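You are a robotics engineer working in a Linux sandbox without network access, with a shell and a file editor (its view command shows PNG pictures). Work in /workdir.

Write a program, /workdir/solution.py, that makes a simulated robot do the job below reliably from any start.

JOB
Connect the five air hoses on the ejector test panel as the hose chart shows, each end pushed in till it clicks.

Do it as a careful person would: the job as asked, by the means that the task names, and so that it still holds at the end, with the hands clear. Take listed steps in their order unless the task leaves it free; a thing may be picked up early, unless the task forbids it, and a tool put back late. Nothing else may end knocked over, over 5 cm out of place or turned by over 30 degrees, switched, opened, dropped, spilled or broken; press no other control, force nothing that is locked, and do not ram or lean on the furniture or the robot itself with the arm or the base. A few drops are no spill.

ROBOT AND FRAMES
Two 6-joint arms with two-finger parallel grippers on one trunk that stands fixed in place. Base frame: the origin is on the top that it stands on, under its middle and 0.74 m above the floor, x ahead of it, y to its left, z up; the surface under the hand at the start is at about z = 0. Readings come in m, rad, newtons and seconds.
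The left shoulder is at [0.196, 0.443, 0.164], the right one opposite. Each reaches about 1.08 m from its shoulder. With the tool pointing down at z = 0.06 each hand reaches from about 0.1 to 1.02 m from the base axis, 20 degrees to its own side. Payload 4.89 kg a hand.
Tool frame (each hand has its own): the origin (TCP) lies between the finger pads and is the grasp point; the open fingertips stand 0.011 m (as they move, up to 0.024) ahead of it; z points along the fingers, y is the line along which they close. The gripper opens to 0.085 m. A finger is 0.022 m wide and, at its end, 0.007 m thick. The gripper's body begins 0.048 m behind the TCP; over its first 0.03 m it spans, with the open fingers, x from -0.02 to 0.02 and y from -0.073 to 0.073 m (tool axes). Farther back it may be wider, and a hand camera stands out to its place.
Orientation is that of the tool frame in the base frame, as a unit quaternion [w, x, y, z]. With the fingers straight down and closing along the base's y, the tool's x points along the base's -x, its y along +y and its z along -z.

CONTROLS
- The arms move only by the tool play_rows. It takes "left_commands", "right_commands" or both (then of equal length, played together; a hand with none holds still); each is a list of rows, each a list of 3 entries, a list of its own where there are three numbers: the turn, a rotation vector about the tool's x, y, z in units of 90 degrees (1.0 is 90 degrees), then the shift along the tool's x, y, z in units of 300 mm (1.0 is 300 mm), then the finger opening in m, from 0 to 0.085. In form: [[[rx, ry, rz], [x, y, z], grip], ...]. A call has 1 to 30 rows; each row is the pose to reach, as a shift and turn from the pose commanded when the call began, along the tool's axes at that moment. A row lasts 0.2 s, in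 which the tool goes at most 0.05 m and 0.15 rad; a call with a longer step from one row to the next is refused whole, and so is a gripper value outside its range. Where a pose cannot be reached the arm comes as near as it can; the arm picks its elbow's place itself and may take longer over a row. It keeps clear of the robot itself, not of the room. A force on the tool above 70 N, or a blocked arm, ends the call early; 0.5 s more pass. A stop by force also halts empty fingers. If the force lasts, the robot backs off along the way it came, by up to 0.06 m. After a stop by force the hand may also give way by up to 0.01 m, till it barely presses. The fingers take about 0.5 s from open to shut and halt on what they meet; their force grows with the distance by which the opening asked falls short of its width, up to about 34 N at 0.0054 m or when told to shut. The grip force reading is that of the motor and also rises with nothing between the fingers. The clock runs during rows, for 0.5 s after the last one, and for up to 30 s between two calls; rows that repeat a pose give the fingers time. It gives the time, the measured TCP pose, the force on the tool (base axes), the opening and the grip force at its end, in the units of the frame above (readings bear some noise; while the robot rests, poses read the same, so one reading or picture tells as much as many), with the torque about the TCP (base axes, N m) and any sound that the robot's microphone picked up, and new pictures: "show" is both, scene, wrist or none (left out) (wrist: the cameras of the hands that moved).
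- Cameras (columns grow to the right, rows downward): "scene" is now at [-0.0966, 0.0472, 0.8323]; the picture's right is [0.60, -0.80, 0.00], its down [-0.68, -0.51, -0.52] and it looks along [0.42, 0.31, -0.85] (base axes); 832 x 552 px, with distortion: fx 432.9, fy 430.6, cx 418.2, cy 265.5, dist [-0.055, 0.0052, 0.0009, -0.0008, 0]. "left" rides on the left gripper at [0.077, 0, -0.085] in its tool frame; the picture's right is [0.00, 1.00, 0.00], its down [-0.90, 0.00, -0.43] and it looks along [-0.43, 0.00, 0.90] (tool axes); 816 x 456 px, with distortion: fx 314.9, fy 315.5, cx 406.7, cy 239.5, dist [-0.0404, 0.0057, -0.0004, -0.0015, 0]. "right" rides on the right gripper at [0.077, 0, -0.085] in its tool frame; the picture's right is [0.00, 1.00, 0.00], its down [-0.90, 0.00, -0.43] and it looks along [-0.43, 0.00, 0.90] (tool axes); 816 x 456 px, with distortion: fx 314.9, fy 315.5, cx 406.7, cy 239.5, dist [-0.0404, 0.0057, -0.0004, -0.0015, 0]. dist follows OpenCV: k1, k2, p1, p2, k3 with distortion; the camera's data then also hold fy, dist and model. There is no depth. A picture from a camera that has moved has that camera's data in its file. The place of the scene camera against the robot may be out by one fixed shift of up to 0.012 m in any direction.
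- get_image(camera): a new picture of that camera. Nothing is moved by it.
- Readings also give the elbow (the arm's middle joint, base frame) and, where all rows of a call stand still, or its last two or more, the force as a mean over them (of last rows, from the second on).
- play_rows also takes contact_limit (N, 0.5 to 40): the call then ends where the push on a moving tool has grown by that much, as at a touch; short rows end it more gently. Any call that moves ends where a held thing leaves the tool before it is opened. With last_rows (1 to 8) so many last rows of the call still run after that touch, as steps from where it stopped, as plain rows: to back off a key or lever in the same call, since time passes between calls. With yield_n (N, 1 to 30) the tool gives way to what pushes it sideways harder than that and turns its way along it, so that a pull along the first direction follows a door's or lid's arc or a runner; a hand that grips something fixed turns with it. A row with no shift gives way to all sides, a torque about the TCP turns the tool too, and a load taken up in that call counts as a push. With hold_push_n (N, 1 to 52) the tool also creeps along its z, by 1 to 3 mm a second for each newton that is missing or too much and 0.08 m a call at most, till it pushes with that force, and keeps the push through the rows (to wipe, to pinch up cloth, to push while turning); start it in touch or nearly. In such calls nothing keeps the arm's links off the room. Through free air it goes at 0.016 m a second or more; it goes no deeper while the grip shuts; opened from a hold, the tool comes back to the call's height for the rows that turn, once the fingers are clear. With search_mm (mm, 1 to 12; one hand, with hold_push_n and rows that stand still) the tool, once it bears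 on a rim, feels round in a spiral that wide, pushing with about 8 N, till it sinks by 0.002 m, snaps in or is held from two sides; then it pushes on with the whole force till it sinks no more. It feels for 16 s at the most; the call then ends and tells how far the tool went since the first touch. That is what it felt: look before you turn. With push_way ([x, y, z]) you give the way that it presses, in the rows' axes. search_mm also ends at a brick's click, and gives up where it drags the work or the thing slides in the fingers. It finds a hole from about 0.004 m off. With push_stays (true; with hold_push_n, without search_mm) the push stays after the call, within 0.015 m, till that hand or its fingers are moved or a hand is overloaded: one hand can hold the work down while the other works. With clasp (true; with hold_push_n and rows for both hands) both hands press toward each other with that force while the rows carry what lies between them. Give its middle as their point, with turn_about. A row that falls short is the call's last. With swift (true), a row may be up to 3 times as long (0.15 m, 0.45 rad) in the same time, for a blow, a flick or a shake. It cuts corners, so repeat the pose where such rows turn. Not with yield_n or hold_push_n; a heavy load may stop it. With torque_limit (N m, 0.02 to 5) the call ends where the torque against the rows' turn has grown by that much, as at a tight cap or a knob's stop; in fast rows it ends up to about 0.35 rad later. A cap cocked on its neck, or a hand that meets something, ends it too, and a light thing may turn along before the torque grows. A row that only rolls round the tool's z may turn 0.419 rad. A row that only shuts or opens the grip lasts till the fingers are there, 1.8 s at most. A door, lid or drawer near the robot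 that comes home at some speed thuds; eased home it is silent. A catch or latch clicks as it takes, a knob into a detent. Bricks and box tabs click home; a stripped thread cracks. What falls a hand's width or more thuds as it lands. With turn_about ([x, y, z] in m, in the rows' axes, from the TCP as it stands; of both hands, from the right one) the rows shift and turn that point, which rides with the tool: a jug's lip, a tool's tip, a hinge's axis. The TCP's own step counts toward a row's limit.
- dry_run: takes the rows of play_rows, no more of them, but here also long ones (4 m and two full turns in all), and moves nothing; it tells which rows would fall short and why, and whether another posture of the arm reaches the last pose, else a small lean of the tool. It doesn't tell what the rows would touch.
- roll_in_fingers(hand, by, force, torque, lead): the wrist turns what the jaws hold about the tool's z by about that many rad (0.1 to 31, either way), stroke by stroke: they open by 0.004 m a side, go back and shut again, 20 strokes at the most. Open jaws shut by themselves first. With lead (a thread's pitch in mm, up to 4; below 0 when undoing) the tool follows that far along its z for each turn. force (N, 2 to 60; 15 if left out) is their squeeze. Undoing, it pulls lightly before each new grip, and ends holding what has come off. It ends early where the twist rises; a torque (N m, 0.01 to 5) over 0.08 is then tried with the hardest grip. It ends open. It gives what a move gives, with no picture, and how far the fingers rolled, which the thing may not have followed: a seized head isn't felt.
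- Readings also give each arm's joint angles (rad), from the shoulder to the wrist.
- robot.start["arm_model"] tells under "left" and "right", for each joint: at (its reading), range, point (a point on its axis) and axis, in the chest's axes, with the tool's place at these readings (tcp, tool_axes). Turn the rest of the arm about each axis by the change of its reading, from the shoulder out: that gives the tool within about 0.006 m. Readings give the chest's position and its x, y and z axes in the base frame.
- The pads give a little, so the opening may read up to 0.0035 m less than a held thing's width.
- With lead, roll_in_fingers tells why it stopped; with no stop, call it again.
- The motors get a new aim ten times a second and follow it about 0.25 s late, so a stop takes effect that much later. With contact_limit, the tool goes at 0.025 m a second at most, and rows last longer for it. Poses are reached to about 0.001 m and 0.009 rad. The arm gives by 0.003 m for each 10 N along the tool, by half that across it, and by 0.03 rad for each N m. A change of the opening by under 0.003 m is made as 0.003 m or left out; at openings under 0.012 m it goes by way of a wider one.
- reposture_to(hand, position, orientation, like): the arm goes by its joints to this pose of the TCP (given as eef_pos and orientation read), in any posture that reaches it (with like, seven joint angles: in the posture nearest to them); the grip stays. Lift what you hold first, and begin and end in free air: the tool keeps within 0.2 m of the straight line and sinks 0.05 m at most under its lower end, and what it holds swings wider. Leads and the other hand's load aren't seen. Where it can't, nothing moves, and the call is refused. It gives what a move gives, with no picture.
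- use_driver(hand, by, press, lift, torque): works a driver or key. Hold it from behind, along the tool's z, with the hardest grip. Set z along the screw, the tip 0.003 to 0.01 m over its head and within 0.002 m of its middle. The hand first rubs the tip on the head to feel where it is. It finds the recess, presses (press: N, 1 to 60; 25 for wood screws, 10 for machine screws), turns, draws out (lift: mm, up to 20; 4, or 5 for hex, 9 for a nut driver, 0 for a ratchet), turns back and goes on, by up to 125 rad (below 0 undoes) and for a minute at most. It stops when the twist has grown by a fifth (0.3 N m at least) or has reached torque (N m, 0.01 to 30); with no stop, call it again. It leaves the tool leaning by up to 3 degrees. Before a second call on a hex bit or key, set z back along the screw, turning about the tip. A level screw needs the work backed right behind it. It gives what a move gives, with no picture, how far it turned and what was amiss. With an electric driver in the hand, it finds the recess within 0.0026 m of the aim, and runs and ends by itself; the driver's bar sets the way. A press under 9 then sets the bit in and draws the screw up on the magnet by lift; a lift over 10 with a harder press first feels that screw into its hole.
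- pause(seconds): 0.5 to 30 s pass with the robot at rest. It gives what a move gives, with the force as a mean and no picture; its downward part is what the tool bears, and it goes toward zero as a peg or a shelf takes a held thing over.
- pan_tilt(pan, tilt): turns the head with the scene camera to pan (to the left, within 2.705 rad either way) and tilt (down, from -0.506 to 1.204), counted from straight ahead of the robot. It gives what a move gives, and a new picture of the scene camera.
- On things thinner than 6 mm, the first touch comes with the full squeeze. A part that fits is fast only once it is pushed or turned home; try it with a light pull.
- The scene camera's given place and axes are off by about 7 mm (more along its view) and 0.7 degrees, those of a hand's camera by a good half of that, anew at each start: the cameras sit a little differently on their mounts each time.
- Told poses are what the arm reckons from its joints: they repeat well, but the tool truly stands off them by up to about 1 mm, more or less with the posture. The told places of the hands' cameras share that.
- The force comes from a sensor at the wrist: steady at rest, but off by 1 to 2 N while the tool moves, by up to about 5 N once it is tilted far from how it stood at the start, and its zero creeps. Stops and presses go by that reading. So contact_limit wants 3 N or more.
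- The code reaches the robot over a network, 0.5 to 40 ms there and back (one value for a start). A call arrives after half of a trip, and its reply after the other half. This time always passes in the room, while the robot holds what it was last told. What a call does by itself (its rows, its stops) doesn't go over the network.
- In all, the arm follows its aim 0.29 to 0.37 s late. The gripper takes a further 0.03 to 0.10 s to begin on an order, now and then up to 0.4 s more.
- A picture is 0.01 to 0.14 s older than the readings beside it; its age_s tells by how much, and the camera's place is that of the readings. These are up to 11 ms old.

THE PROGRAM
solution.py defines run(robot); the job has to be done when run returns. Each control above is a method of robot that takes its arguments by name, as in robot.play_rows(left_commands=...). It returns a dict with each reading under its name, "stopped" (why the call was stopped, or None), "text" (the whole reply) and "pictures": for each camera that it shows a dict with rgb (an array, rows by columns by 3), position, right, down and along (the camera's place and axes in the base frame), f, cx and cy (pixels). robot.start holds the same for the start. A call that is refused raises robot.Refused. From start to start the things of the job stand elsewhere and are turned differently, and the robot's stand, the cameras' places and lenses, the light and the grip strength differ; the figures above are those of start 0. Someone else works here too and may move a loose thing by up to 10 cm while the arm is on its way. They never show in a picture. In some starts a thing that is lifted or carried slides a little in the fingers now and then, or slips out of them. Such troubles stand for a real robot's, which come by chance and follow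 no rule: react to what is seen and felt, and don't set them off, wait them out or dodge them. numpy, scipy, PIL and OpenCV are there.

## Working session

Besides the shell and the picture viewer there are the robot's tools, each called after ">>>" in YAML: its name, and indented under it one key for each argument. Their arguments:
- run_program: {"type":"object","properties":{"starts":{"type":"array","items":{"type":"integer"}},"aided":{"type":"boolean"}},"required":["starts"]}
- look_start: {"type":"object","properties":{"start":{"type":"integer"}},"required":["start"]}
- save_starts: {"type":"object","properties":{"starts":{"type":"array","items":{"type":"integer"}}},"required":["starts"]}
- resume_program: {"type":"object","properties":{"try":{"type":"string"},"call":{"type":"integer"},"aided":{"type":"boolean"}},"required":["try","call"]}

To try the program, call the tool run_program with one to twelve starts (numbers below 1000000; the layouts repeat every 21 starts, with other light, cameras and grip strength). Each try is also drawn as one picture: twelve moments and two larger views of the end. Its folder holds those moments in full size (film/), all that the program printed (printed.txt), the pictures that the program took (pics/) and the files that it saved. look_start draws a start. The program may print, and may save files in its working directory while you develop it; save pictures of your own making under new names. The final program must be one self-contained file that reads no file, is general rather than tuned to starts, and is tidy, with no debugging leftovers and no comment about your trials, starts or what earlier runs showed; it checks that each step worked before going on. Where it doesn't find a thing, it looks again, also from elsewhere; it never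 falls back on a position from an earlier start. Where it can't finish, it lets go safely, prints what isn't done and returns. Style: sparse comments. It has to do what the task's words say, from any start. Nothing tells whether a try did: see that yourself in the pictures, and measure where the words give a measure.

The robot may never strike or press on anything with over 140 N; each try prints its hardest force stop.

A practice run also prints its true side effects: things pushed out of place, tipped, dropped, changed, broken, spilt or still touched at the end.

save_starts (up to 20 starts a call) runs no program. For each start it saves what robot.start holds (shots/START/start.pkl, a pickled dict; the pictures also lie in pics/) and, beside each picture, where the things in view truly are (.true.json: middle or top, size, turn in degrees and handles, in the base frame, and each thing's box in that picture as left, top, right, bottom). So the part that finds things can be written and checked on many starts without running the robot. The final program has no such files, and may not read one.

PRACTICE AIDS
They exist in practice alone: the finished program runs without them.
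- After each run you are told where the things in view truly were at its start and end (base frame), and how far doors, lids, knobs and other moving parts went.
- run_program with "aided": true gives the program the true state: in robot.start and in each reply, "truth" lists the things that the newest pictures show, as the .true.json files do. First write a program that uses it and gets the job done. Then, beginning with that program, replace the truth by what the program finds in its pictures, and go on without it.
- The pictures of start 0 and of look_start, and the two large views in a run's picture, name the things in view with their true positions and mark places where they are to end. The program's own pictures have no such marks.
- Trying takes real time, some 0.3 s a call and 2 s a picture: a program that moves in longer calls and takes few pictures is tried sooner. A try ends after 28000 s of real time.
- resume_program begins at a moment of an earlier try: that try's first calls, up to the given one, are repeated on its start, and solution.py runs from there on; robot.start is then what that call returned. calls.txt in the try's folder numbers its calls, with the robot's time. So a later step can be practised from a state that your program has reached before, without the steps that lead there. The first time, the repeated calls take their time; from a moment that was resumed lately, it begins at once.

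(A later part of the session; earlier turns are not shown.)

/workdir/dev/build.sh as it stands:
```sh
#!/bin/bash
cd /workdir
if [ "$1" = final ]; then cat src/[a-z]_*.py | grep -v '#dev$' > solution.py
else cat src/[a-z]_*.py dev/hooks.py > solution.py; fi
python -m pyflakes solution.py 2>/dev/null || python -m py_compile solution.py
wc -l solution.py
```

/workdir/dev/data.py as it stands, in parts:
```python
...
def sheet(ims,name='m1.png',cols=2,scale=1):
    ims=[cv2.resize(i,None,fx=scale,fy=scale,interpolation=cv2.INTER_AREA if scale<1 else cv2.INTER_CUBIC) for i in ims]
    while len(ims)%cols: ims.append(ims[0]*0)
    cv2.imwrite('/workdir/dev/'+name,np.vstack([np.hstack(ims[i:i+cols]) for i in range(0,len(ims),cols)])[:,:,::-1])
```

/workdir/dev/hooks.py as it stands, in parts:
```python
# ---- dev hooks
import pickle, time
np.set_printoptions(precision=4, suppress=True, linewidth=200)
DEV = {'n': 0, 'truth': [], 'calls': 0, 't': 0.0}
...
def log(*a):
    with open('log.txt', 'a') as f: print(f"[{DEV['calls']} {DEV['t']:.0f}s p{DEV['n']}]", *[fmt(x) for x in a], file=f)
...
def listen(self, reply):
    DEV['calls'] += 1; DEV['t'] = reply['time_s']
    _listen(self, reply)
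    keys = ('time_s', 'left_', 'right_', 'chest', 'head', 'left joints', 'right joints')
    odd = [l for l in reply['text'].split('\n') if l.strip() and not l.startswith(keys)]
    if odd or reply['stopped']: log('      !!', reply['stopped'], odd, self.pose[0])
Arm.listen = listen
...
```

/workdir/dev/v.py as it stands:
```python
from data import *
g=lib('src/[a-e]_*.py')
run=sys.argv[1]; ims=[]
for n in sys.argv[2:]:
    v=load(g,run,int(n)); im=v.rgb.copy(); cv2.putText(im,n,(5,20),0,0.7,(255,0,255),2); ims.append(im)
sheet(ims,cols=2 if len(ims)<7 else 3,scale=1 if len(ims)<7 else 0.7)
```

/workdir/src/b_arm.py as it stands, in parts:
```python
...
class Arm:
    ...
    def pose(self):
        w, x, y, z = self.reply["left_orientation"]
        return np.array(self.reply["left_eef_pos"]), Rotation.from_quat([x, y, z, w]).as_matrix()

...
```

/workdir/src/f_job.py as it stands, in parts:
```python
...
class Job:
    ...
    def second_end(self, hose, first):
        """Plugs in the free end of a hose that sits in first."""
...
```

```bash
cd /workdir; cat > dev/lg.sh <<'E'
#!/bin/bash
# lg.sh RUN from to  (call numbers)
awk -v a=${2:-0} -v b=${3:-99999} '{n=substr($1,2)+0; if(n>=a&&n<=b) print}' /workdir/runs/$1/log.txt | grep -vE "${4:-push|   held|sight|found|rise|peck 0.0000 0.0000|refine|fitted}" | sed -e 's/(stopped in row.*)//' -e 's/the force on the tool changed by as much as was asked; the commanded pose now lies on the row.s line, as far along as the tool got/FORCE/' | cut -c1-${5:-210}
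E
chmod +x dev/lg.sh; dev/lg.sh 023_start15 130 240; dev/lg.sh 023_start20 0 150
```

```text
[131 254s p36]   grip 0.7100 [0.1083 0.7064 0.0253] lean 0.7850 depth 0.0057 skew 0.0000 roll [0.     0.0001 1.    ] back [0.     0.0001 1.    ]
[133 257s p37]   standoff [0.0911 0.7081 0.0067] [-0.9956  0.0934 -0.0047] (0.9815, 0.9231, 0.9636) err [-1.9  0.1 -0.3] yaw 175/-96.0 tilt 89.7/90
[135 260s p37]       !! stopped in row 8 (left hand): FORCE  [0.109  0.7071 0.0255]
[137 263s p37]   closed 0.0127 38.7000 [-1.36  0.17  0.86] [ 0.     -0.0001 -0.0001]
[137 263s p37]   hold ([-0.0013  0.      0.0271], 0.7923)
[145 290s p40]   flop 0.0000 now None None best (LEFT OUT, 11) 3.1480
[152 310s p42]   flop 0.0000 now (LEFT OUT, 11) 3.1480 best (LEFT OUT, 11) 3.1480
[156 316s p44]   seat LEFT OUT way -70.0000 mouth-port [0.0674 0.476  0.6337]
[172 337s p44]       !! None (heard: snap) [0.3007 0.5706 0.0801]
[176 344s p44] STEP blue ((1A, LEFT OUT)) LEFT OUT
[182 354s p47]   traced 1.0000 [0.2192 0.7484 0.0122] [-0.1529  0.5042 -0.85  ] err [-1.8  3.4 -3.8] yaw 107/25.0 tilt 31.8/33
[182 354s p47]   plan second 4.6597 out 115.1486 0.1741
[186 361s p49]   plan second 4.7608 out 115.3445 0.1740
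[186 361s p49]   grip 0.0966 [0.2353 0.7416 0.0316] lean 0.6100 depth 0.0095 skew 0.0000 roll [ 0.9209  0.3898 -0.0009] back [ 0.9209  0.3898 -0.0009]
[188 364s p50]   standoff [0.2187 0.7453 0.0152] [-0.2139  0.5144 -0.8305] (0.4038, 0.9808, 0.9636) err [-2.3  0.3 -0.8] yaw 113/25.0 tilt 33.9/33
[190 366s p50]       !! stopped in row 5 (left hand): FORCE  [0.2475 0.7458 0.0305]
[190 366s p50] SETBACK the fingers met something on their way to the blue end
[193 371s p50] STEP blue ((1A, LEFT OUT)) LEFT OUT
[199 384s p53]   traced 1.0000 [0.2199 0.7487 0.0136] [-0.2078  0.5425 -0.814 ] err [-1.1  3.7 -2.4] yaw 111/25.0 tilt 35.5/33
[199 384s p53]   plan second 6.2484 out 115.4077 0.1744
[203 392s p55]   plan second 6.2250 out 115.1345 0.1735
[203 392s p55]   grip 0.0727 [0.2361 0.7414 0.0321] lean 0.6100 depth 0.0095 skew 0.0000 roll [ 0.9211  0.3894 -0.0009] back [ 0.9211  0.3894 -0.0009]
[205 397s p56]   standoff [0.2199 0.7457 0.0166] [-0.2241  0.5133 -0.8285] (0.9808, 0.9231, 0.0909) err [-1.1  0.7  0.6] yaw 114/25.0 tilt 34.1/33
[205 397s p56]   standoff alone [0.2157 0.7443 0.0147] [-0.3313  0.4569 -0.8255] 1.0000 err [-5.3 -0.7 -1.3] yaw 126/25.0 tilt 34.4/33
[207 400s p56]       !! stopped in row 5 (left hand): FORCE  [0.2476 0.7462 0.0308]
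[207 400s p56] SETBACK the fingers met something on their way to the blue end
[210 405s p56] STEP blue ((1A, LEFT OUT)) LEFT OUT
[216 415s p59]   traced 1.0000 [0.2187 0.7477 0.012 ] [-0.1796  0.5121 -0.8399] err [-2.3  2.7 -4. ] yaw 109/25.0 tilt 32.9/33
[216 415s p59]   plan second 7.6388 out 115.2944 0.1735
[220 426s p61]   plan second 7.7718 out 115.2177 0.1738
[220 426s p61]   grip 0.0940 [0.2357 0.7414 0.0316] lean 0.6100 depth 0.0095 skew 0.0000 roll [ 0.9251  0.3798 -0.0009] back [ 0.9251  0.3798 -0.0009]
[222 430s p62]   standoff [0.2196 0.7457 0.0162] [-0.2282  0.5154 -0.826 ] (0.9231, 0.9423, 0.1091) err [-1.4  0.7  0.2] yaw 114/25.0 tilt 34.3/33
[222 430s p62]   standoff alone [0.217  0.7447 0.015 ] [-0.3555  0.4459 -0.8214] 1.0000 err [-4.  -0.3 -1. ] yaw 129/25.0 tilt 34.8/33
[224 433s p62]       !! stopped in row 5 (left hand): FORCE  [0.248  0.7461 0.0312]
[224 433s p62] SETBACK the fingers met something on their way to the blue end
[225 434s p62]       !! stopped in row 1 (left hand): FORCE  [0.2527 0.7484 0.0306]
[235 452s p66]   inspect LEFT BACK False True [-1.1599 -0.1567  0.769 ] [1.   0.33 0.84 0.84]
[235 452s p66]   inspect 1B False True [ 0.8756  1.0863 -0.463 ] [1.   0.98 0.54 0.85]
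[235 452s p66]   inspect LEFT OUT False True [0.5216 0.2402 0.653 ] [0.98 0.98 0.   0.89]
[235 452s p66] STEP blue ((1A, LEFT OUT)) LEFT OUT
[10 20s p5] ROOM [ 0.0013 -0.0013 -0.0014 -0.0047  0.0017 -0.0032] [ 0.3202  0.453  -0.0001] 0.0009
[12 24s p6] CHART ((blue, (1A, LEFT OUT)), (blue, (2A, RIGHT OUT)), (yellow, (1B, LEFT BACK)), (black, (P, AIR)), (yellow, (2B, RIGHT BACK)))
[13 25s p6] STEP yellow ((1B, LEFT BACK)) ()
[24 50s p11]   grip 0.8402 [0.4746 0.6853 0.0235] lean 0.6100 depth 0.0057 skew 0.0000 roll [0.0001 0.0003 1.    ] back [0.0001 0.0003 1.    ]
[26 53s p12]   standoff [0.4923 0.6798 0.005 ] [ 0.9545 -0.2968 -0.0286] (1.0000, 0.9259, 0.9818) err [ 1.3 -0.2 -1. ] yaw -17/-107.0 tilt 88.4/90
[29 58s p12]   closed 0.0128 31.6000 [ 0.57 -0.02  2.8 ] [ 0.      0.     -0.0001]
[29 58s p12]   hold ([-0.0034  0.      0.0245], 0.6117)
[37 86s p15]   flop 22.0000 now None None best (LEFT BACK, 17) 4.6224
[43 100s p17]   flop 22.0000 now (LEFT BACK, 17) 4.6224 best (LEFT BACK, 17) 4.6224
[47 106s p19]   seat LEFT BACK way -10.0000 mouth-port [ 0.311   0.0602 -0.1778]
[61 125s p19]       !! None (heard: snap) [0.2413 0.5842 0.0795]
[65 131s p19] STEP yellow ((1B, LEFT BACK)) LEFT BACK
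[71 140s p22]   traced 1.0000 [0.0542 0.5545 0.013 ] [-0.5454 -0.0298 -0.8377] err [ 0.2  3.5 -3. ] yaw -177/-65.0 tilt 33.1/33
[71 140s p22]   plan second 3.2838 out -168.0055 0.1734
[80 165s p26] SETBACK the yellow end is not where it was seen
[82 169s p26] STEP yellow ((1B, LEFT BACK)) LEFT BACK
[89 184s p29]   traced 1.0000 [0.059  0.5275 0.0113] [-0.4978 -0.2244 -0.8378] err [-0.  -0.5 -4.7] yaw -156/-54.0 tilt 33.1/34
[89 184s p29]   plan second None out -160.0052 0.1767
[95 195s p32]   plan second 3.2510 out -164.0836 0.1768
[95 195s p32]   grip 0.1958 [0.0567 0.5555 0.0317] lean 0.7850 depth 0.0095 skew 0.0000 roll [-0.4993  0.854   0.146 ] back [-0.4993  0.854   0.146 ]
[97 199s p33]   standoff [0.0551 0.5395 0.0152] [-0.5338 -0.1725 -0.8278] (0.8431, 0.8000, 0.4545) err [ 0.1  0.5 -0.8] yaw -162/-59.0 tilt 34.1/34
[97 199s p33]   standoff alone [0.0543 0.54   0.0155] [-0.2867 -0.5062 -0.8134] 0.6481 err [-0.7  1.  -0.5] yaw -120/-59.0 tilt 35.6/34
[100 204s p33]   closed 0.0128 31.8000 [-0.57  2.71  0.4 ] [-0.0001  0.      0.    ]
[100 204s p33]   hold ([0.0015 0.     0.0232], 0.7824)
[107 219s p34]       !! stopped in row 7 (left hand): FORCE  [0.1987 0.5066 0.1162]
[107 219s p34] SETBACK the yellow hose caught on something
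[117 240s p34] STEP yellow ((1B, LEFT BACK)) LEFT BACK
[123 249s p37]   traced 1.0000 [0.1584 0.5029 0.0134] [-0.0295 -0.7196 -0.6938] err [ 0.4 -2.1 -0.6] yaw -92/22.0 tilt 46.1/44
[123 249s p37]   plan second None out -129.0208 0.1065
[129 266s p40]   plan second None out -128.8759 0.1069
[129 266s p40] SETBACK the free end of the hose in LEFT BACK cannot be brought to 1B
[139 279s p44]   inspect LEFT BACK False True [-0.7945  0.0824  2.4734] [0.98 0.88 1.   1.  ]
[139 279s p44] STEP yellow ((1B, LEFT BACK)) LEFT BACK
[145 290s p47]   traced 0.4444 [0.2027 0.4567 0.2016] [ 0.1963 -0.0868  0.9767] no truth
```

```bash
cd /workdir/dev; export OMP_NUM_THREADS=1; python v.py 023_start15 46 48 50 56; cp m1.png m2.png; python v.py 023_start20 22 33 34 35 37 38
```

```text
(no output)
```

View /workdir/dev/m2.png

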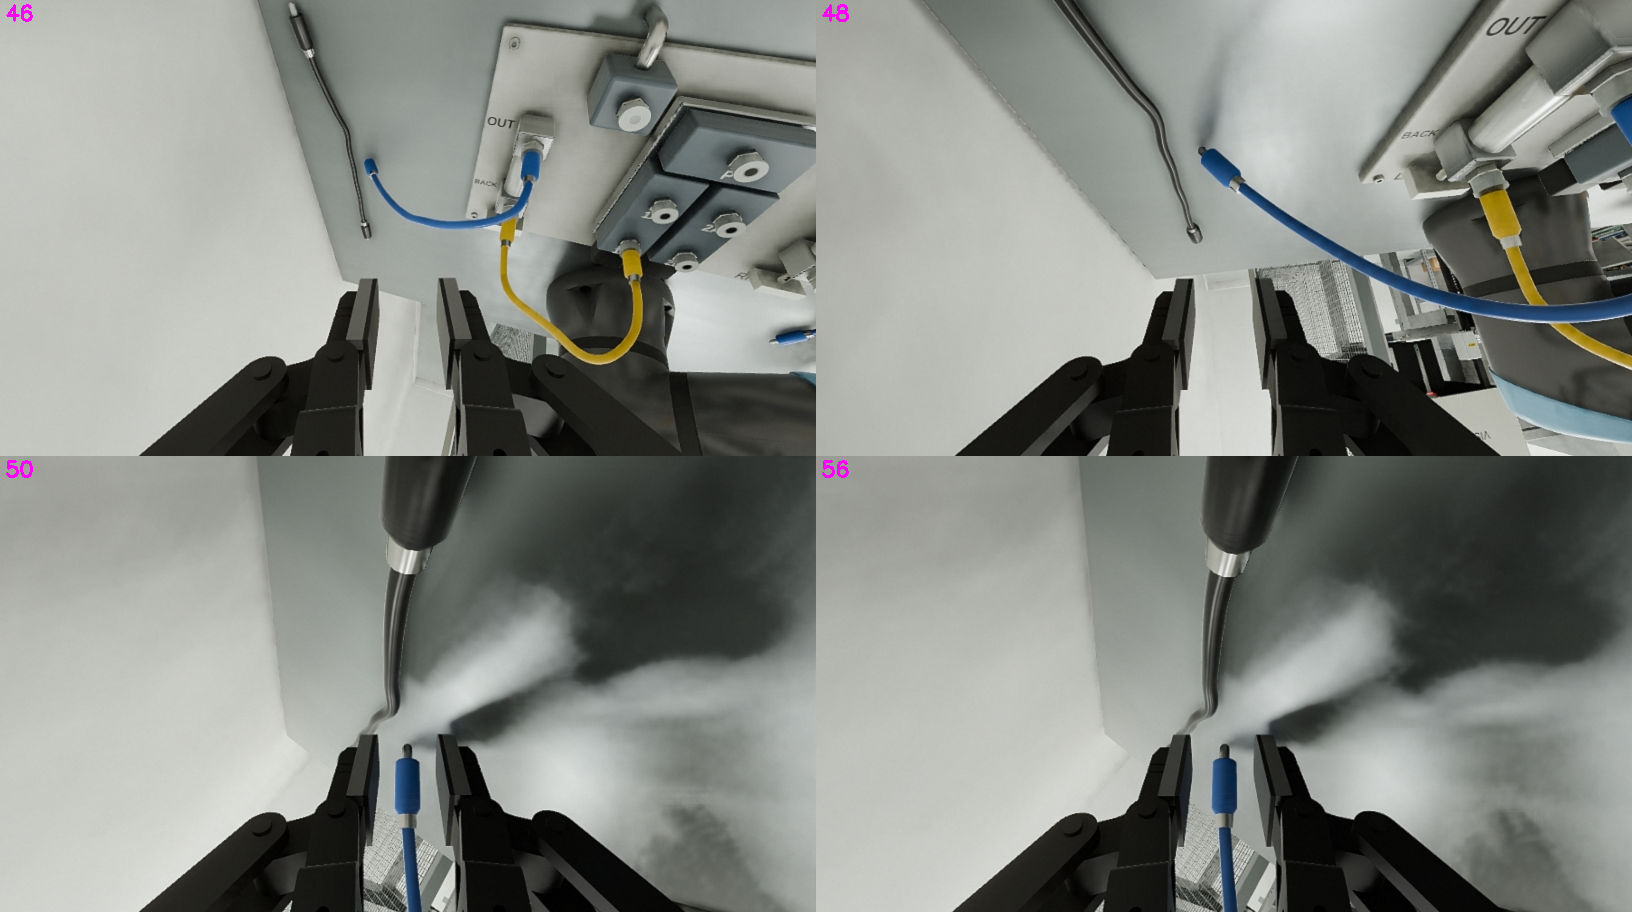

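View /workdir/dev/m1.png

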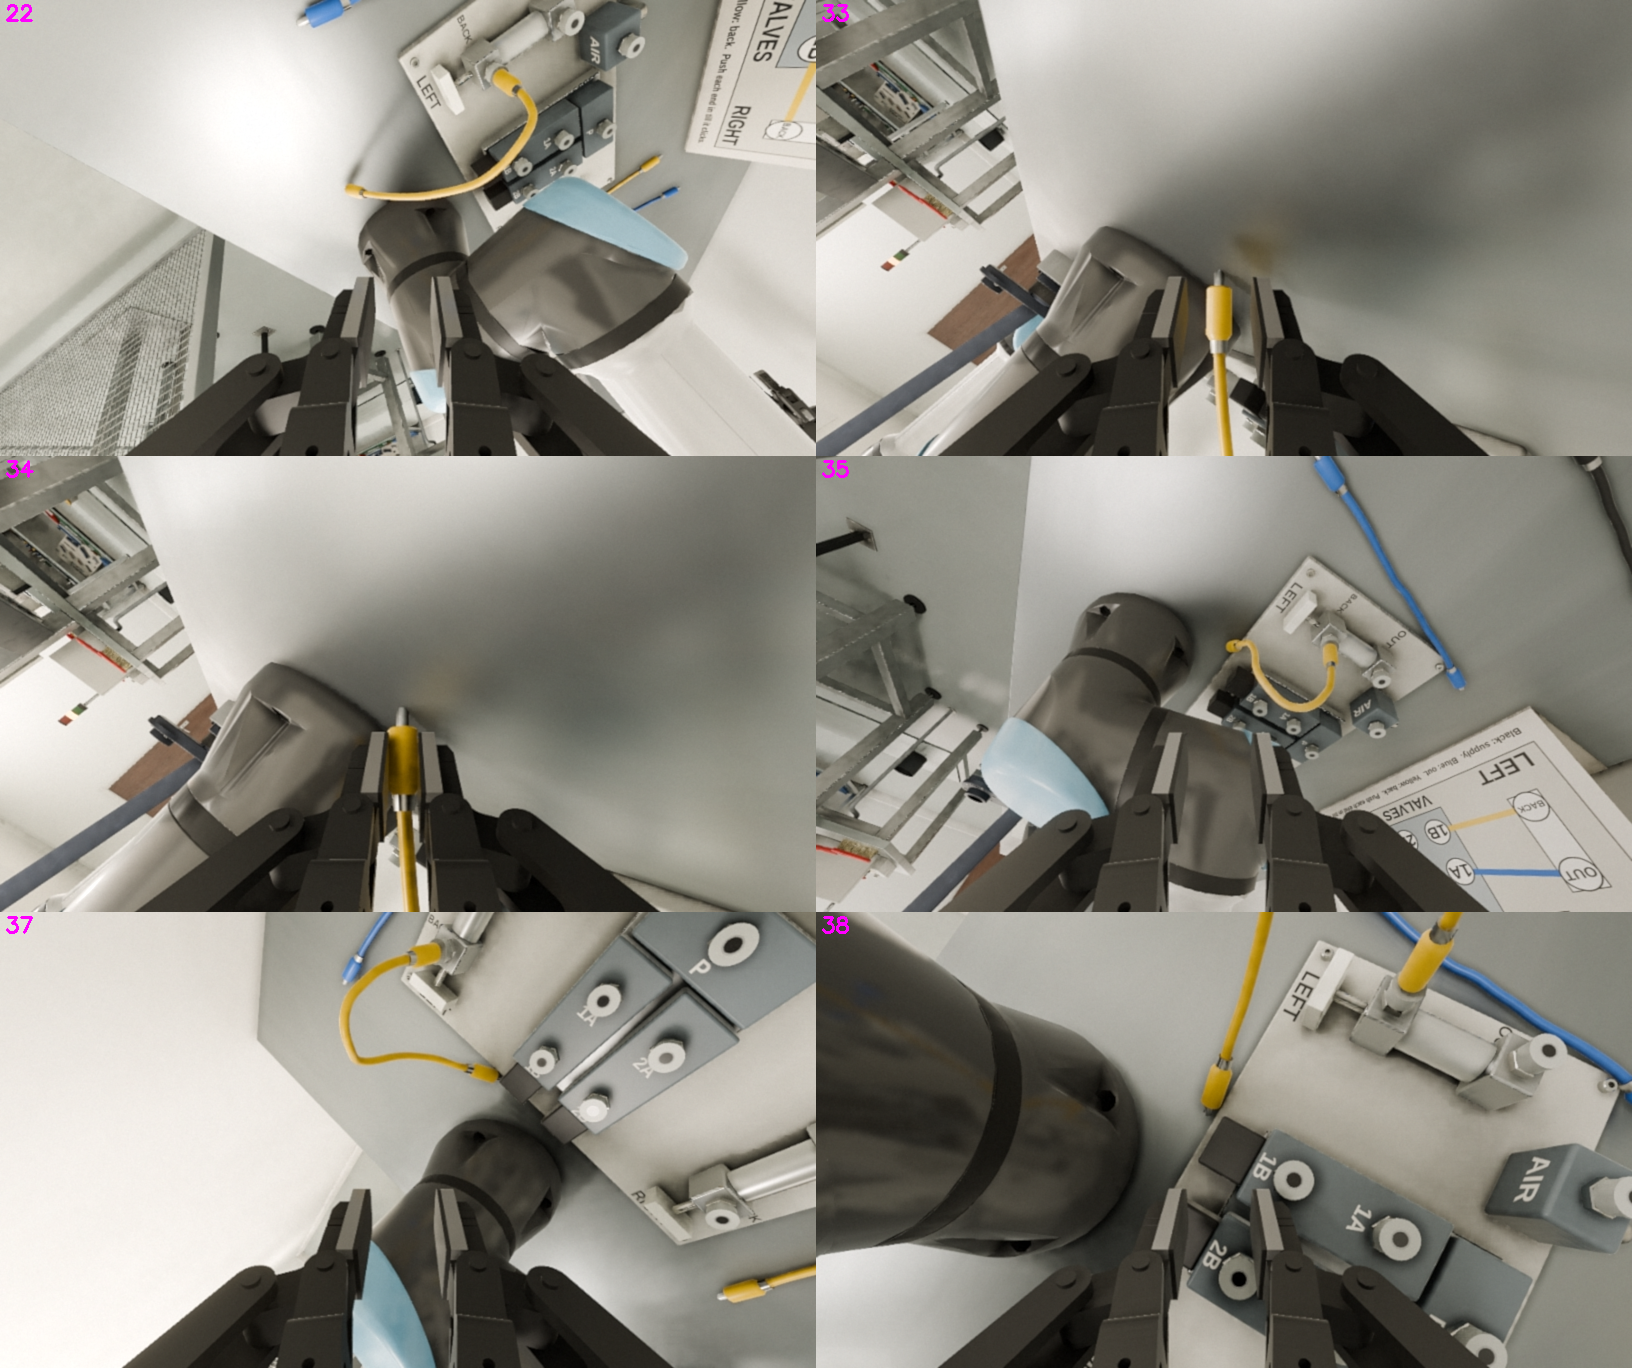

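```bash
cd /workdir; dev/lg.sh 023_start10 380 600; head -c 1500 runs/023_start20/calls.txt; sed -n '100,112p' runs/023_start20/calls.txt | cut -c1-250; ls runs/023_start20 | head -20
```

```text
[380 678s p94]       !! None (heard: snap) [0.3398 0.2522 0.0807]
[384 684s p94] STEP blue ((2A, RIGHT OUT)) RIGHT OUT
[390 694s p97]   traced 0.9630 [0.5218 0.2834 0.0139] [ 0.5444 -0.0565 -0.8369] err [ 1.8 -2.6 -2.1] yaw -6/-136.0 tilt 33.2/32
[390 694s p97]   plan second 1.4466 out 6.0004 0.1756
[394 700s p99]   plan second 1.5916 out 5.9106 0.1762
[394 700s p99]   grip 0.2095 [0.5132 0.2721 0.0312] lean 0.6100 depth 0.0095 skew 0.0000 roll [ 0.115  -0.9934 -0.0001] back [ 0.115  -0.9934 -0.0001]
[396 704s p100]   standoff [0.5216 0.2865 0.0153] [ 0.5321  0.0625 -0.8444] (1.0000, 1.0000, 0.9636) err [ 1.6  0.5 -0.7] yaw 7/-136.0 tilt 32.4/32
[398 706s p100]       !! stopped in row 3 (left hand): FORCE  [0.5152 0.2535 0.0322]
[398 706s p100] SETBACK the fingers met something on their way to the blue end
[399 707s p100]       !! stopped in row 1 (left hand): FORCE  [0.5171 0.241  0.0322]
[401 711s p100] STEP blue ((2A, RIGHT OUT)) RIGHT OUT
[407 719s p103]   traced 0.8889 [0.5162 0.3182 0.0119] [ 0.5486  0.0383 -0.8352] err [ 1.2 -1.8 -4.1] yaw 4/-118.0 tilt 33.4/34
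[413 732s p106]   traced 0.9630 [0.5154 0.322  0.0115] [ 0.4924  0.1666 -0.8543] err [ 0.4  2.  -4.5] yaw 19/-118.0 tilt 31.3/34
[413 732s p106]   plan second 3.0584 out 16.8635 0.1771
[418 745s p108]   plan second 3.0782 out 16.9380 0.1782
[418 745s p108]   grip 0.0000 [0.5109 0.328  0.0354] lean 0.6100 depth 0.0095 skew 0.0000 roll [0.2818 0.8759 0.3916] back [0.2818 0.8759 0.3916]
[421 755s p109]   standoff [0.517  0.3201 0.0148] [ 0.5271  0.1971 -0.8266] (0.9259, 1.0000, 0.8727) err [ 2.   0.1 -1.2] yaw 20/-118.0 tilt 34.2/34
[425 761s p109]   closed 0.0127 31.5000 [ 0.52 -0.06 -0.39] [0. 0. 0.]
[425 761s p109]   hold ([-0.0007  0.      0.0225], 0.6089)
[430 770s p110]       !! stopped in row 5 (left hand): FORCE  [0.4961 0.2887 0.0843]
[430 770s p110] SETBACK the blue hose caught on something
[431 772s p110]       !! None (heard: pop) [0.4998 0.3035 0.0588]
[446 807s p114]   inspect 1B False True [ 0.4021 -0.6387  1.4445] [0.84 0.92 1.   0.73]
[446 807s p114]   inspect LEFT BACK False True [-0.071  -0.3364  0.4947] [0.94 0.43 1.   0.91]
[446 807s p114]   inspect 2B False True [-0.16    0.3162  0.9882] [0.98 0.94 0.88 0.9 ]
[446 807s p114]   inspect RIGHT BACK False True [0.8414 0.3161 0.4334] [0.87 0.82 0.98 0.9 ]
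[446 807s p114]   inspect LEFT OUT False True [-0.3059  0.6171 -0.2669] [0.55 0.96 0.89 0.8 ]
[446 807s p114]   inspect 1A False True [ 0.6607 -0.399   0.6806] [0.76 0.98 0.94 0.92]
[446 807s p114]   inspect RIGHT OUT True False [-0.195  -0.9999 -4.3614] [0.04 0.   0.   0.06]
[446 807s p114] STEP blue ((2A, RIGHT OUT)) ()
[456 823s p119]   grip 0.8457 [0.2992 0.2096 0.0311] lean 0.7850 depth 0.0057 skew 0.0000 roll [-0.2809 -0.5573  0.7813] back [-0.2809 -0.5573  0.7813]
[458 826s p120]   standoff [0.2889 0.2175 0.0088] [-0.8916 -0.1565 -0.425 ] (0.9444, 0.8868, 0.8182) err [ 0.9  0.5 -1.2] yaw -170/-33.0 tilt 64.9/65
[463 834s p120]   closed 0.0127 31.5000 [1.96 0.02 0.94] [-0.0005  0.0003 -0.0007]
[463 834s p120]   hold ([-0.0013  0.      0.026 ], 0.7830)
[471 859s p123]   flop 0.0000 now None None best (RIGHT OUT, 26) 2.7015
[478 878s p125]   flop 0.0000 now (RIGHT OUT, 26) 2.7015 best (RIGHT OUT, 26) 2.7015
[482 884s p127]   seat RIGHT OUT way 80.0000 mouth-port [ 0.3976 -0.8884  0.5861]
[490 894s p127]     peck -0.0022 0.0000
[505 912s p127]       !! None (heard: snap) [0.3487 0.2849 0.0797]
[509 918s p127] STEP blue ((2A, RIGHT OUT)) RIGHT OUT
[515 929s p130]   traced 0.9630 [0.3446 0.113  0.0143] [ 0.4875 -0.0876 -0.8687] err [ 5.6  3.  -2.7] yaw -10/170.0 tilt 29.7/27
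[515 929s p130]   plan second 2.2022 out -91.7542 0.1573
[519 939s p132]   plan second 2.1825 out -91.9345 0.1587
[519 939s p132]   grip 0.0000 [0.3444 0.1183 0.0356] lean 0.6100 depth 0.0095 skew 0.0000 roll [0.8501 0.4209 0.3166] back [0.8501 0.4209 0.3166]
[521 943s p133]   standoff [0.3408 0.1094 0.0147] [ 0.4134 -0.1699 -0.8946] (1.0000, 1.0000, 1.0000) err [ 1.8 -0.6 -2.3] yaw -22/170.0 tilt 26.5/27
[526 951s p133]   closed 0.0127 31.5000 [0.68 0.52 0.32] [ 0.      0.     -0.0001]
[526 951s p133]   hold ([-0.     0.     0.023], 0.6112)
[529 955s p134]       !! stopped in row 6 (left hand): FORCE  [0.347  0.1388 0.0714]
[529 955s p134] SETBACK the blue hose caught on something
[544 980s p138]   inspect 1B False True [ 0.2826 -0.5231  1.6138] [0.86 0.94 0.94 0.88]
[544 980s p138]   inspect LEFT BACK False True [ 0.0441 -0.605   1.1569] [0.33 0.96 0.92 0.81]
[544 980s p138]   inspect 2B False True [-0.3203  0.2689  1.1028] [0.88 0.78 0.91 0.73]
[544 980s p138]   inspect RIGHT BACK False True [0.7833 0.2519 0.2432] [0.67 0.75 0.51 0.48]
[544 980s p138]   inspect LEFT OUT False True [-0.2425  0.1016  0.3308] [0.89 1.   0.48 0.96]
[544 980s p138]   inspect 1A False True [ 0.5945 -0.217   1.315 ] [0.76 0.9  0.92 0.76]
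[544 980s p138]   inspect RIGHT OUT False True [-0.5018 -1.7733  2.6531] [0.75 0.59 0.8  0.89]
[544 980s p138] STEP blue ((2A, RIGHT OUT)) RIGHT OUT
[550 992s p141]   traced 0.9630 [0.3625 0.1447 0.019 ] [ 0.4379  0.2091 -0.8744] err [3.5 2.7 0. ] yaw 26/-166.0 tilt 29.0/25
[550 992s p141]   plan second 2.3014 out -83.5404 0.1272
[554 1002s p143]   plan second 2.3630 out -83.4833 0.1274
[554 1002s p143]   grip 0.0000 [0.3657 0.1338 0.0384] lean 0.6100 depth 0.0095 skew 0.0000 roll [ 0.8895 -0.3568  0.2855] back [ 0.8895 -0.3568  0.2855]
[556 1005s p144]   standoff [0.3605 0.1417 0.0174] [ 0.3742  0.1799 -0.9097] (1.0000, 0.9815, 0.9455) err [ 1.5 -0.3 -1.6] yaw 26/-166.0 tilt 24.5/25
[561 1013s p144]   closed 0.0127 31.3000 [ 1.13  0.78 -0.34] [ 0.      0.     -0.0001]
[561 1013s p144]   hold ([-0.0003  0.      0.0229], 0.6131)
[565 1020s p145]       !! None (heard: pop) [0.3981 0.1142 0.0872]
[575 1044s p147]   seat 2A way 0.0000 mouth-port [-0.1932 -0.4385  0.4529]
[591 1064s p147]       !! None (heard: snap) [0.3348 0.3793 0.0864]
1 1.2 s play_rows
2 4.3 s play_rows
3 4.3 s get_image
4 9.4 s play_rows
5 9.4 s get_image
6 12.2 s play_rows
7 12.2 s get_image
8 16.6 s play_rows
9 16.6 s get_image
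10 19.7 s play_rows
11 19.8 s get_image
12 23.6 s play_rows
13 23.7 s get_image
14 25.3 s play_rows
15 29.3 s play_rows
16 29.3 s get_image
17 35.6 s play_rows
18 35.7 s get_image
19 38.0 s play_rows
20 38.1 s get_image
21 45.4 s play_rows
22 46.5 s play_rows
23 46.5 s get_image
24 49.9 s play_rows
25 49.9 s get_image
26 53.0 s play_rows
27 53.0 s get_image
28 54.2 s play_rows
29 56.5 s play_rows
30 58.2 s play_rows
31 58.2 s get_image
32 59.4 s play_rows
33 71.5 s play_rows
34 80.2 s play_rows
35 82.9 s play_rows
36 82.9 s get_image
37 85.5 s play_rows
38 85.5 s get_image
39 91.3 s play_rows
40 95.0 s play_rows
41 97.6 s play_rows
42 97.6 s get_image
43 100.2 s play_rows
44 100.2 s get_image
45 103.8 s play_rows
46 103.8 s get_image
47 106.4 s play_rows
48 106.4 s get_image
49 108.2 s play_rows
50 109.5 s play_rows
51 110.8 s play_rows
52 112.1 s play_rows
53 113.4 s play_rows
54 114.8 s play_rows
55 116.0 s play_rows
56 117.3 s play_rows
57 118.7 s play_rows
58 120.0 s play_rows
59 121.3 s play_rows
60 122.6 s play_rows
61 123.9 s play_rows
62 125.2 s play_rows
63 126.3 s play_rows
64 127.8 s play_rows
65 129.3 s play_rows
66 131.2 s play_rows
67 133.9 s play_rows
68 134.0 s get_image
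69 137.7 s play_rows
70 137.8 s get_image
71 139.9 s play_rows
72 139.9 s get_image
73 148.1 s play_rows
74 151.4 s play_rows
75100 202.8 s play_rows
101 204.5 s play_rows
102 204.5 s get_image
103 207.5 s play_rows
104 209.8 s play_rows
105 212.1 s play_rows
106 214.4 s play_rows
107 216.7 s play_rows
108 219.4 s play_rows
109 222.4 s play_rows
110 224.7 s play_rows
111 227.0 s play_rows
112 229.3 s play_rows
calls.txt
film
film.png
log.txt
pics
printed.txt
solution.py
v_001.pkl
v_002.pkl
v_003.pkl
v_004.pkl
v_005.pkl
v_006.pkl
v_007.pkl
v_008.pkl
v_009.pkl
v_010.pkl
v_011.pkl
v_012.pkl
v_013.pkl
```

```bash
cd /workdir; python - <<'E'
s=open('dev/hooks.py').read()
s=s.replace('''    if odd or reply['stopped']: log('      !!', reply['stopped'], odd, self.pose[0])''','''    odd = [l for l in odd if not l.startswith('stopped')]
    if odd or reply['stopped']: log('      !!', str(reply['stopped'])[:45], odd, self.pose[0], 'F', self.force, 'M', np.array(reply['left_moment']))
    if DEV.get('scene') and self.grip == 0 and 'push' not in [f.name for f in traceback.extract_stack()]:
        pic = self.robot.get_image(camera='scene')['pictures']['scene']['rgb']
        cv2.imwrite(f"s_{DEV['calls']:03d}.png", pic[:, :, ::-1])
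        pic = self.robot.get_image(camera='left')['pictures']['left']['rgb']
        cv2.imwrite(f"w_{DEV['calls']:03d}.png", pic[:, :, ::-1])
        log('      at', self.pose[0], 'F', self.force, 'M', np.array(reply['left_moment']), 'q', np.degrees(self.joints).round())''')
s=s.replace('import pickle, time','import pickle, time, traceback')
open('dev/hooks.py','w').write(s)
E
cat > /tmp/snip.py <<'E'
DEV['scene'] = True
try:
    job.second_end(job.hoses[3], 'RIGHT OUT')
except Setback as e:
    print(e)
E
sed -n '402,404p' runs/023_start10/calls.txt; python dev/resume.py 023_start10 101 /tmp/snip.py
```

```text
402 710.6 s play_rows
403 712.5 s play_rows
404 712.5 s get_image
1745 solution.py
```

>>> resume_program:
  try: "023_start10"
  call: 402
  aided: true

```text
start 10: the program ran to its end; ended at 755 s after 33 calls; force stops 0; side effects: hose blue two a end1 is still touched; picture: runs/024_start10/film.png
truly, at the start (base frame, m): black hose middle [0.502, 0.662, 0.007]; black hose end middle [0.372, 0.63, 0.007], turned -70.0 degrees; black hose end middle [0.634, 0.69, 0.007], turned -81.0 degrees; blue hose middle [0.326, 0.672, 0.004]; blue hose end middle [0.201, 0.721, 0.006], turned -109.0 degrees; blue hose end middle [0.451, 0.624, 0.007], turned -114.0 degrees; yellow hose middle [0.327, 0.613, 0.004]; yellow hose end middle [0.2, 0.657, 0.007], turned -108.0 degrees; yellow hose end middle [0.456, 0.574, 0.007], turned -108.0 degrees; blue hose middle [0.345, 0.128, 0.004]; blue hose end middle [0.211, 0.131, 0.006], turned -90.0 degrees; blue hose end middle [0.48, 0.131, 0.006], turned -90.0 degrees; yellow hose middle [0.404, 0.166, 0.004]; yellow hose end middle [0.273, 0.195, 0.007], turned -101.0 degrees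; yellow hose end middle [0.536, 0.142, 0.007], turned -101.0 degrees; yellow cloth middle [0.344, -0.187, 0.021], its own corners [[0.382, -0.146, 0.055], [0.292, -0.112, 0.03], [0.294, -0.246, 0.005], [0.382, -0.28, 0.014]], 29% lying open
truly, at the end (base frame, m): black hose middle [0.445, 0.664, 0.006]; black hose end middle [0.579, 0.673, 0.007], turned 95.0 degrees; blue hose middle [0.457, 0.251, 0.099]; blue hose end middle [0.351, 0.266, 0.065], turned -34.0 degrees; blue hose end middle [0.5, 0.293, 0.066], turned 15.0 degrees; yellow hose middle [0.28, 0.325, 0.136]; yellow hose end middle [0.27, 0.379, 0.069], turned -14.0 degrees; yellow hose end middle [0.275, 0.268, 0.063], turned 75.0 degrees; hose chart middle [0.642, 0.402, 0.133], turned -90.0 degrees; yellow cloth middle [0.344, -0.187, 0.021], its own corners [[0.382, -0.146, 0.055], [0.292, -0.112, 0.03], [0.294, -0.246, 0.005], [0.382, -0.28, 0.014]], 29% lying open; laundry tray middle [0.275, -0.255, 0.015], turned -90.0 degrees; blue cloth middle [0.219, -0.189, 0.02], its own corners [[0.287, -0.112, 0.009], [0.167, -0.113, 0.027], [0.14, -0.243, 0.03], [0.295, -0.252, 0.009]], 33% lying open
the blue hose caught on something
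```

```bash
cd /workdir; dev/lg.sh 024_start10; ls runs/024_start10/[sw]_*; cat > dev/sw.py <<'E'
from data import *
run=sys.argv[1]; ims=[]
box=[int(v) for v in os.environ.get('B','150,60,700,480').split(',')]
for n in sys.argv[2:]:
    s=cv2.imread(f'/workdir/runs/{run}/s_{int(n):03d}.png')[box[1]:box[3],box[0]:box[2],::-1]; w=cv2.imread(f'/workdir/runs/{run}/w_{int(n):03d}.png')[:,:,::-1]
    s=cv2.resize(s,(int(s.shape[1]*456/s.shape[0]),456),interpolation=cv2.INTER_CUBIC); im=np.hstack([s,w[:,150:-150]]).copy(); cv2.putText(im,n,(5,20),0,0.7,(255,0,255),2); ims.append(im)
sheet(ims,cols=2,scale=0.75)
E
```

```text
[6 720s p3]   traced 0.9259 [0.5182 0.318  0.0128] [ 0.5568  0.1327 -0.82  ] err [ 3.2 -2.  -3.2] yaw 13/-118.0 tilt 34.9/34
[6 720s p3]   plan second 1.5276 out 16.7572 0.1769
[10 728s p5]   plan second 3.0802 out 17.0472 0.1783
[10 728s p5]   grip 0.0000 [0.5109 0.3284 0.0354] lean 0.6100 depth 0.0095 skew 0.0000 roll [0.2827 0.8763 0.3901] back [0.2827 0.8763 0.3901]
[13 739s p6]   standoff [0.5169 0.3204 0.015 ] [ 0.5178  0.2028 -0.8311] (1.0000, 1.0000, 0.9455) err [ 1.9  0.4 -1. ] yaw 21/-118.0 tilt 33.8/34
[18 746s p6]       at [0.5113 0.3278 0.0352] F [ 0.77 -0.08 -0.11] M [ 0.    0.09 -0.03] q [ -19.   10.  141.  160.   66. -137.]
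[18 746s p6]   closed 0.0127 31.5000 [ 0.77 -0.08 -0.11] [ 0.     -0.0001  0.    ]
[18 746s p6]   hold ([-0.0001  0.      0.0223], 0.6107)
[20 749s p7]       at [0.5035 0.3174 0.0492] F [ 0.2  0.4 -0.5] M [-0.06  0.06 -0.04] q [-10.   7. 137. 153.  79. -92.]
[21 751s p7]       at [0.4978 0.3067 0.0548] F [-1.9  1.4 -1.1] M [-0.07 -0.05 -0.26] q [ -1.   8. 134. 150.  93. -40.]
[22 754s p7]       at [0.4987 0.2925 0.0764] F [-3.8  1.2  0.3] M [-0.03  0.09 -0.25] q [  8.   8. 130. 146. 107.  12.]
[23 755s p7]       !! stopped in row 5 (left hand): the force on th () [0.4959 0.2865 0.0863] F [-5.7  1.6 -1.2] M [ 0.09  0.04 -0.34]
[23 755s p7]       at [0.4959 0.2865 0.0863] F [-5.7  1.6 -1.2] M [ 0.09  0.04 -0.34] q [ 11.   8. 130. 147. 112.  28.]
runs/024_start10/s_018.png
runs/024_start10/s_020.png
runs/024_start10/s_021.png
runs/024_start10/s_022.png
runs/024_start10/s_023.png
runs/024_start10/w_018.png
runs/024_start10/w_020.png
runs/024_start10/w_021.png
runs/024_start10/w_022.png
runs/024_start10/w_023.png
```

```bash
cd /workdir/dev; python sw.py 024_start10 18 21 22 23; cp m1.png m2.png; python -c "
import cv2,glob
fs=sorted(glob.glob('/workdir/runs/024_start10/film/*'));print(fs)"
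```

```text
['/workdir/runs/024_start10/film/00_0s.png', '/workdir/runs/024_start10/film/01_42s.png', '/workdir/runs/024_start10/film/02_80s.png', '/workdir/runs/024_start10/film/03_116s.png', '/workdir/runs/024_start10/film/04_167s.png', '/workdir/runs/024_start10/film/05_238s.png', '/workdir/runs/024_start10/film/06_299s.png', '/workdir/runs/024_start10/film/07_418s.png', '/workdir/runs/024_start10/film/08_584s.png', '/workdir/runs/024_start10/film/09_746s.png', '/workdir/runs/024_start10/film/10_751s.png', '/workdir/runs/024_start10/film/11_755s.png']
```

View /workdir/dev/m2.png

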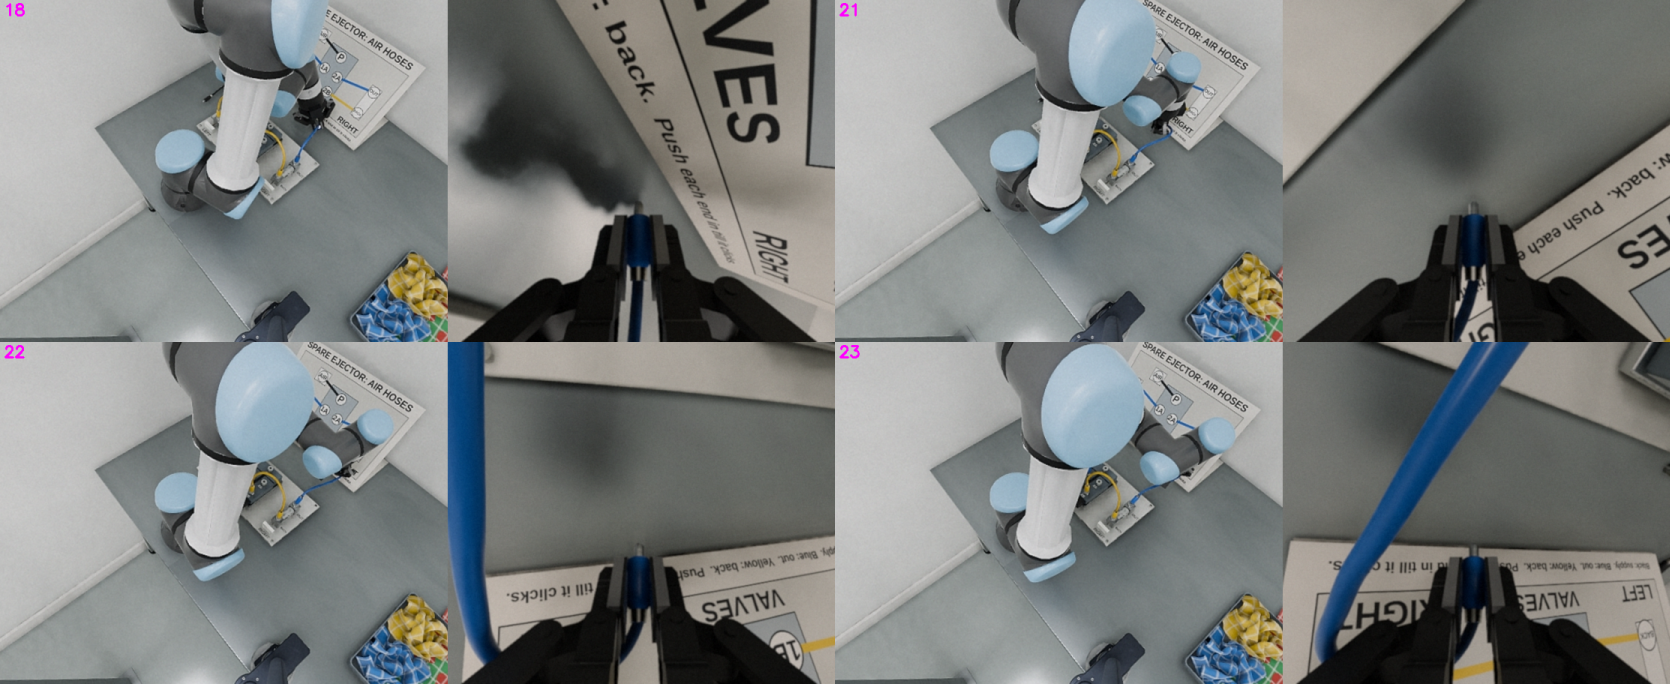

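```bash
cd /workdir; grep -hE "flop|SETBACK|plan second" runs/023_start{12,5,7}/log.txt | cut -c1-170 | sed -e 's/held err.*true flop/   true/' -e 's/reach.*belief/belief/' | grep -v "   true.*dz" | awk '!/plan second/ || (++k%2==0)'
```

```text
[38 93s p15]       true 72 belief 2.5924
[38 93s p15]   flop 72.0000 now None None best (2B, 18) 1.0358
[44 109s p17]       true 12 belief 1.4021
[44 109s p17]   flop 24.0000 now (2B, 18) 8.1040 best (1B, 9) 1.6633
[51 126s p19]       true 36 belief 2.4452
[51 126s p19]   flop 36.0000 now (1B, 9) 2.3950 best (2B, 23) 1.1001
[56 144s p20]       true 39 belief 1.1495
[56 144s p20]   flop 40.0000 now (2B, 23) 1.0261 best (2B, 23) 1.0261
[91 199s p27]   plan second 0.4257 out -97.3907 0.1740
[102 216s p30]       true -114 reach 0.197 d
[160 326s p46]       true -56 belief 2.5306
[160 326s p46]   flop -58.0000 now None None best (1B, 16) 1.6672
[166 340s p48]       true -55 belief 2.5692
[166 340s p48]   flop -56.0000 now (1B, 16) 1.7854 best (1B, 16) 1.7854
[168 344s p49]       true -56 reach 0.170 
[170 346s p50]       true -56 reach 0.169 
[197 389s p55]   plan second 1.4973 out 107.2501 0.1732
[261 520s p71]       true 25 belief 2.5924
[261 520s p71]   flop 24.0000 now None None best (2A, 25) 1.2239
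[267 532s p73]       true 25 belief 2.5508
[267 532s p73]   flop 24.0000 now (2A, 25) 1.2239 best (2A, 25) 1.2239
[300 584s p80]   plan second 0.3555 out -87.5450 0.1750
[312 602s p83]       true -112 reach 0.222 
[314 604s p84]       true -112 reach 0.222 
[370 717s p99]       true -71 belief 1.8446
[370 717s p99]   flop -70.0000 now None None best (1A, 16) 1.6939
[376 729s p101]       true -71 belief 1.6640
[376 729s p101]   flop -62.0000 now (1A, 16) 3.4034 best (LEFT OUT, 9) 2.1671
[383 745s p103]       true -69 belief 1.3997
[383 745s p103]   flop 0.0000 now (LEFT OUT, 9) 3.8952 best (LEFT OUT, 31) 2.3732
[390 766s p105]       true -66 belief 1.6419
[390 766s p105]   flop -58.0000 now (LEFT OUT, 31) 15.0319 best (LEFT OUT, 9) 2.1911
[394 783s p105] SETBACK held by this end, the blue hose would fall out of reach
[472 1042s p117]       true -85 belief 1.5723
[472 1042s p117]   flop -78.0000 now None None best (1A, 16) 1.1975
[478 1053s p119]       true -85 belief 1.6700
[478 1053s p119]   flop -82.0000 now (1A, 16) 1.0861 best (1A, 16) 1.0861
[480 1057s p120]       true -85 reach 0.15
[511 1105s p126]   plan second 0.7249 out 75.6911 0.1687
[575 1237s p142]   flop -88.0000 now None None best (P, 14) 0.5615
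[582 1256s p144]   flop 16.0000 now (P, 14) 13.7191 best (AIR, 28) 1.9552
[590 1278s p146]   flop -66.0000 now (AIR, 28) 17.3682 best (P, 12) 0.5796
[598 1301s p148]   flop 16.0000 now (P, 12) 15.1931 best (AIR, 28) 1.9552
[602 1317s p148] SETBACK held by this end, the black hose would fall out of reach
[681 1568s p157]       true 7 belief 1.5732
[681 1568s p157]   flop -14.0000 now None None best (AIR, 31) 3.0551
[687 1582s p159]       true 12 belief 1.6395
[687 1582s p159]   flop 12.0000 now (AIR, 31) 6.5933 best (AIR, 28) 2.5218
[694 1595s p161]       true 12 belief 1.7373
[694 1595s p161]   flop 12.0000 now (AIR, 28) 2.5218 best (AIR, 28) 2.5218
[725 1645s p168]   plan second 0.6472 out -67.8940 0.1682
[39 91s p15]       true 32 belief 2.5564
[39 91s p15]   flop 32.0000 now None None best (2B, 24) 0.7439
[42 98s p16]       true 34 belief 1.2998
[42 98s p16]   flop 32.0000 now (2B, 24) 0.7439 best (2B, 24) 0.7439
[75 148s p23]   plan second 0.6169 out -90.6408 0.1648
[87 164s p26]       true -93 reach 0.154 
[89 166s p27]       true -93 reach 0.155 
[145 271s p42]       true -22 belief 1.9924
[145 271s p42]   flop -22.0000 now None None best (LEFT BACK, 10) 2.9982
[151 282s p44]       true -21 belief 1.9546
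[151 282s p44]   flop -22.0000 now (LEFT BACK, 10) 2.9982 best (LEFT BACK, 10) 2.9982
[184 333s p51]   plan second 4.3019 out 77.7240 0.1752
[196 363s p54]       true -83 reach 0.111 
[198 364s p55]       true -84 reach 0.111 
[256 477s p70]       true 68 belief 2.5692
[256 477s p70]   flop 66.0000 now None None best (2A, 25) 0.7457
[262 486s p72]       true 66 belief 2.4452
[262 486s p72]   flop 62.0000 now (2A, 25) 0.8276 best (2A, 25) 0.8276
[296 542s p79]   plan second 0.6562 out -49.7938 0.1633
[308 561s p82]       true -165 reach 0.071
[310 563s p83]       true -165 reach 0.070
[367 672s p98]       true -41 belief 2.5845
[367 672s p98]   flop -40.0000 now None None best (LEFT OUT, 9) 2.6487
[373 683s p100]       true -40 belief 2.4393
[373 683s p100]   flop -40.0000 now (LEFT OUT, 9) 2.6487 best (LEFT OUT, 9) 2.6487
[406 728s p107]   plan second 3.9143 out 48.5871 0.1786
[420 758s p110]       true -92 reach 0.114 
[422 760s p111]       true -92 reach 0.114 
[472 858s p123]       true 48 belief 2.2503
[472 858s p123]   flop 50.0000 now None None best (AIR, 23) 1.7321
[478 869s p125]       true 51 belief 2.1481
[478 869s p125]   flop 50.0000 now (AIR, 23) 1.7321 best (AIR, 23) 1.7321
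[511 924s p132]   plan second 0.5378 out -84.3700 0.1683
[37 91s p15]       true 3 belief 1.3997
[37 91s p15]   flop 0.0000 now None None best (1B, 8) 0.9237
[44 110s p17]       true -1 belief 1.3997
[44 110s p17]   flop 0.0000 now (1B, 8) 0.9237 best (1B, 8) 0.9237
[77 165s p24]   plan second 0.4970 out 79.2970 0.1657
[138 270s p40]       true -68 belief 2.5722
[138 270s p40]   flop -68.0000 now None None best (2B, 6) 0.8599
[144 283s p42]       true -68 belief 2.5796
[144 283s p42]   flop -70.0000 now (2B, 6) 0.8403 best (2B, 6) 0.8403
[176 328s p49]   plan second 0.8737 out -12.9499 0.1732
[242 458s p65]       true 28 belief 2.5749
[242 458s p65]   flop 28.0000 now None None best (2A, 25) 1.3975
[248 470s p67]       true 27 belief 2.5153
[248 470s p67]   flop 26.0000 now (2A, 25) 1.6942 best (2A, 25) 1.6942
[280 526s p74]   plan second 0.5042 out -84.0411 0.1674
[294 546s p78]       true -154 reach 0.23
[350 657s p93]       true -61 belief 2.1597
[350 657s p93]   flop -60.0000 now None None best (LEFT OUT, 9) 2.4145
[356 668s p95]       true -60 belief 2.3626
[356 668s p95]   flop -60.0000 now (LEFT OUT, 9) 2.4145 best (LEFT OUT, 9) 2.4145
[390 724s p102]   plan second 3.2068 out 28.3020 0.1767
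[403 753s p105]       true -94 reach 0.113
[405 755s p106]       true -94 reach 0.113
[455 860s p118]       true 42 belief 2.4310
[455 860s p118]   flop 42.0000 now None None best (P, 25) 2.3792
[461 870s p120]       true 55 belief 2.4109
[461 870s p120]   flop 52.0000 now (P, 25) 1.7785 best (AIR, 23) 1.3857
[492 919s p127]   plan second 2.2672 out -62.3433 0.1654
```

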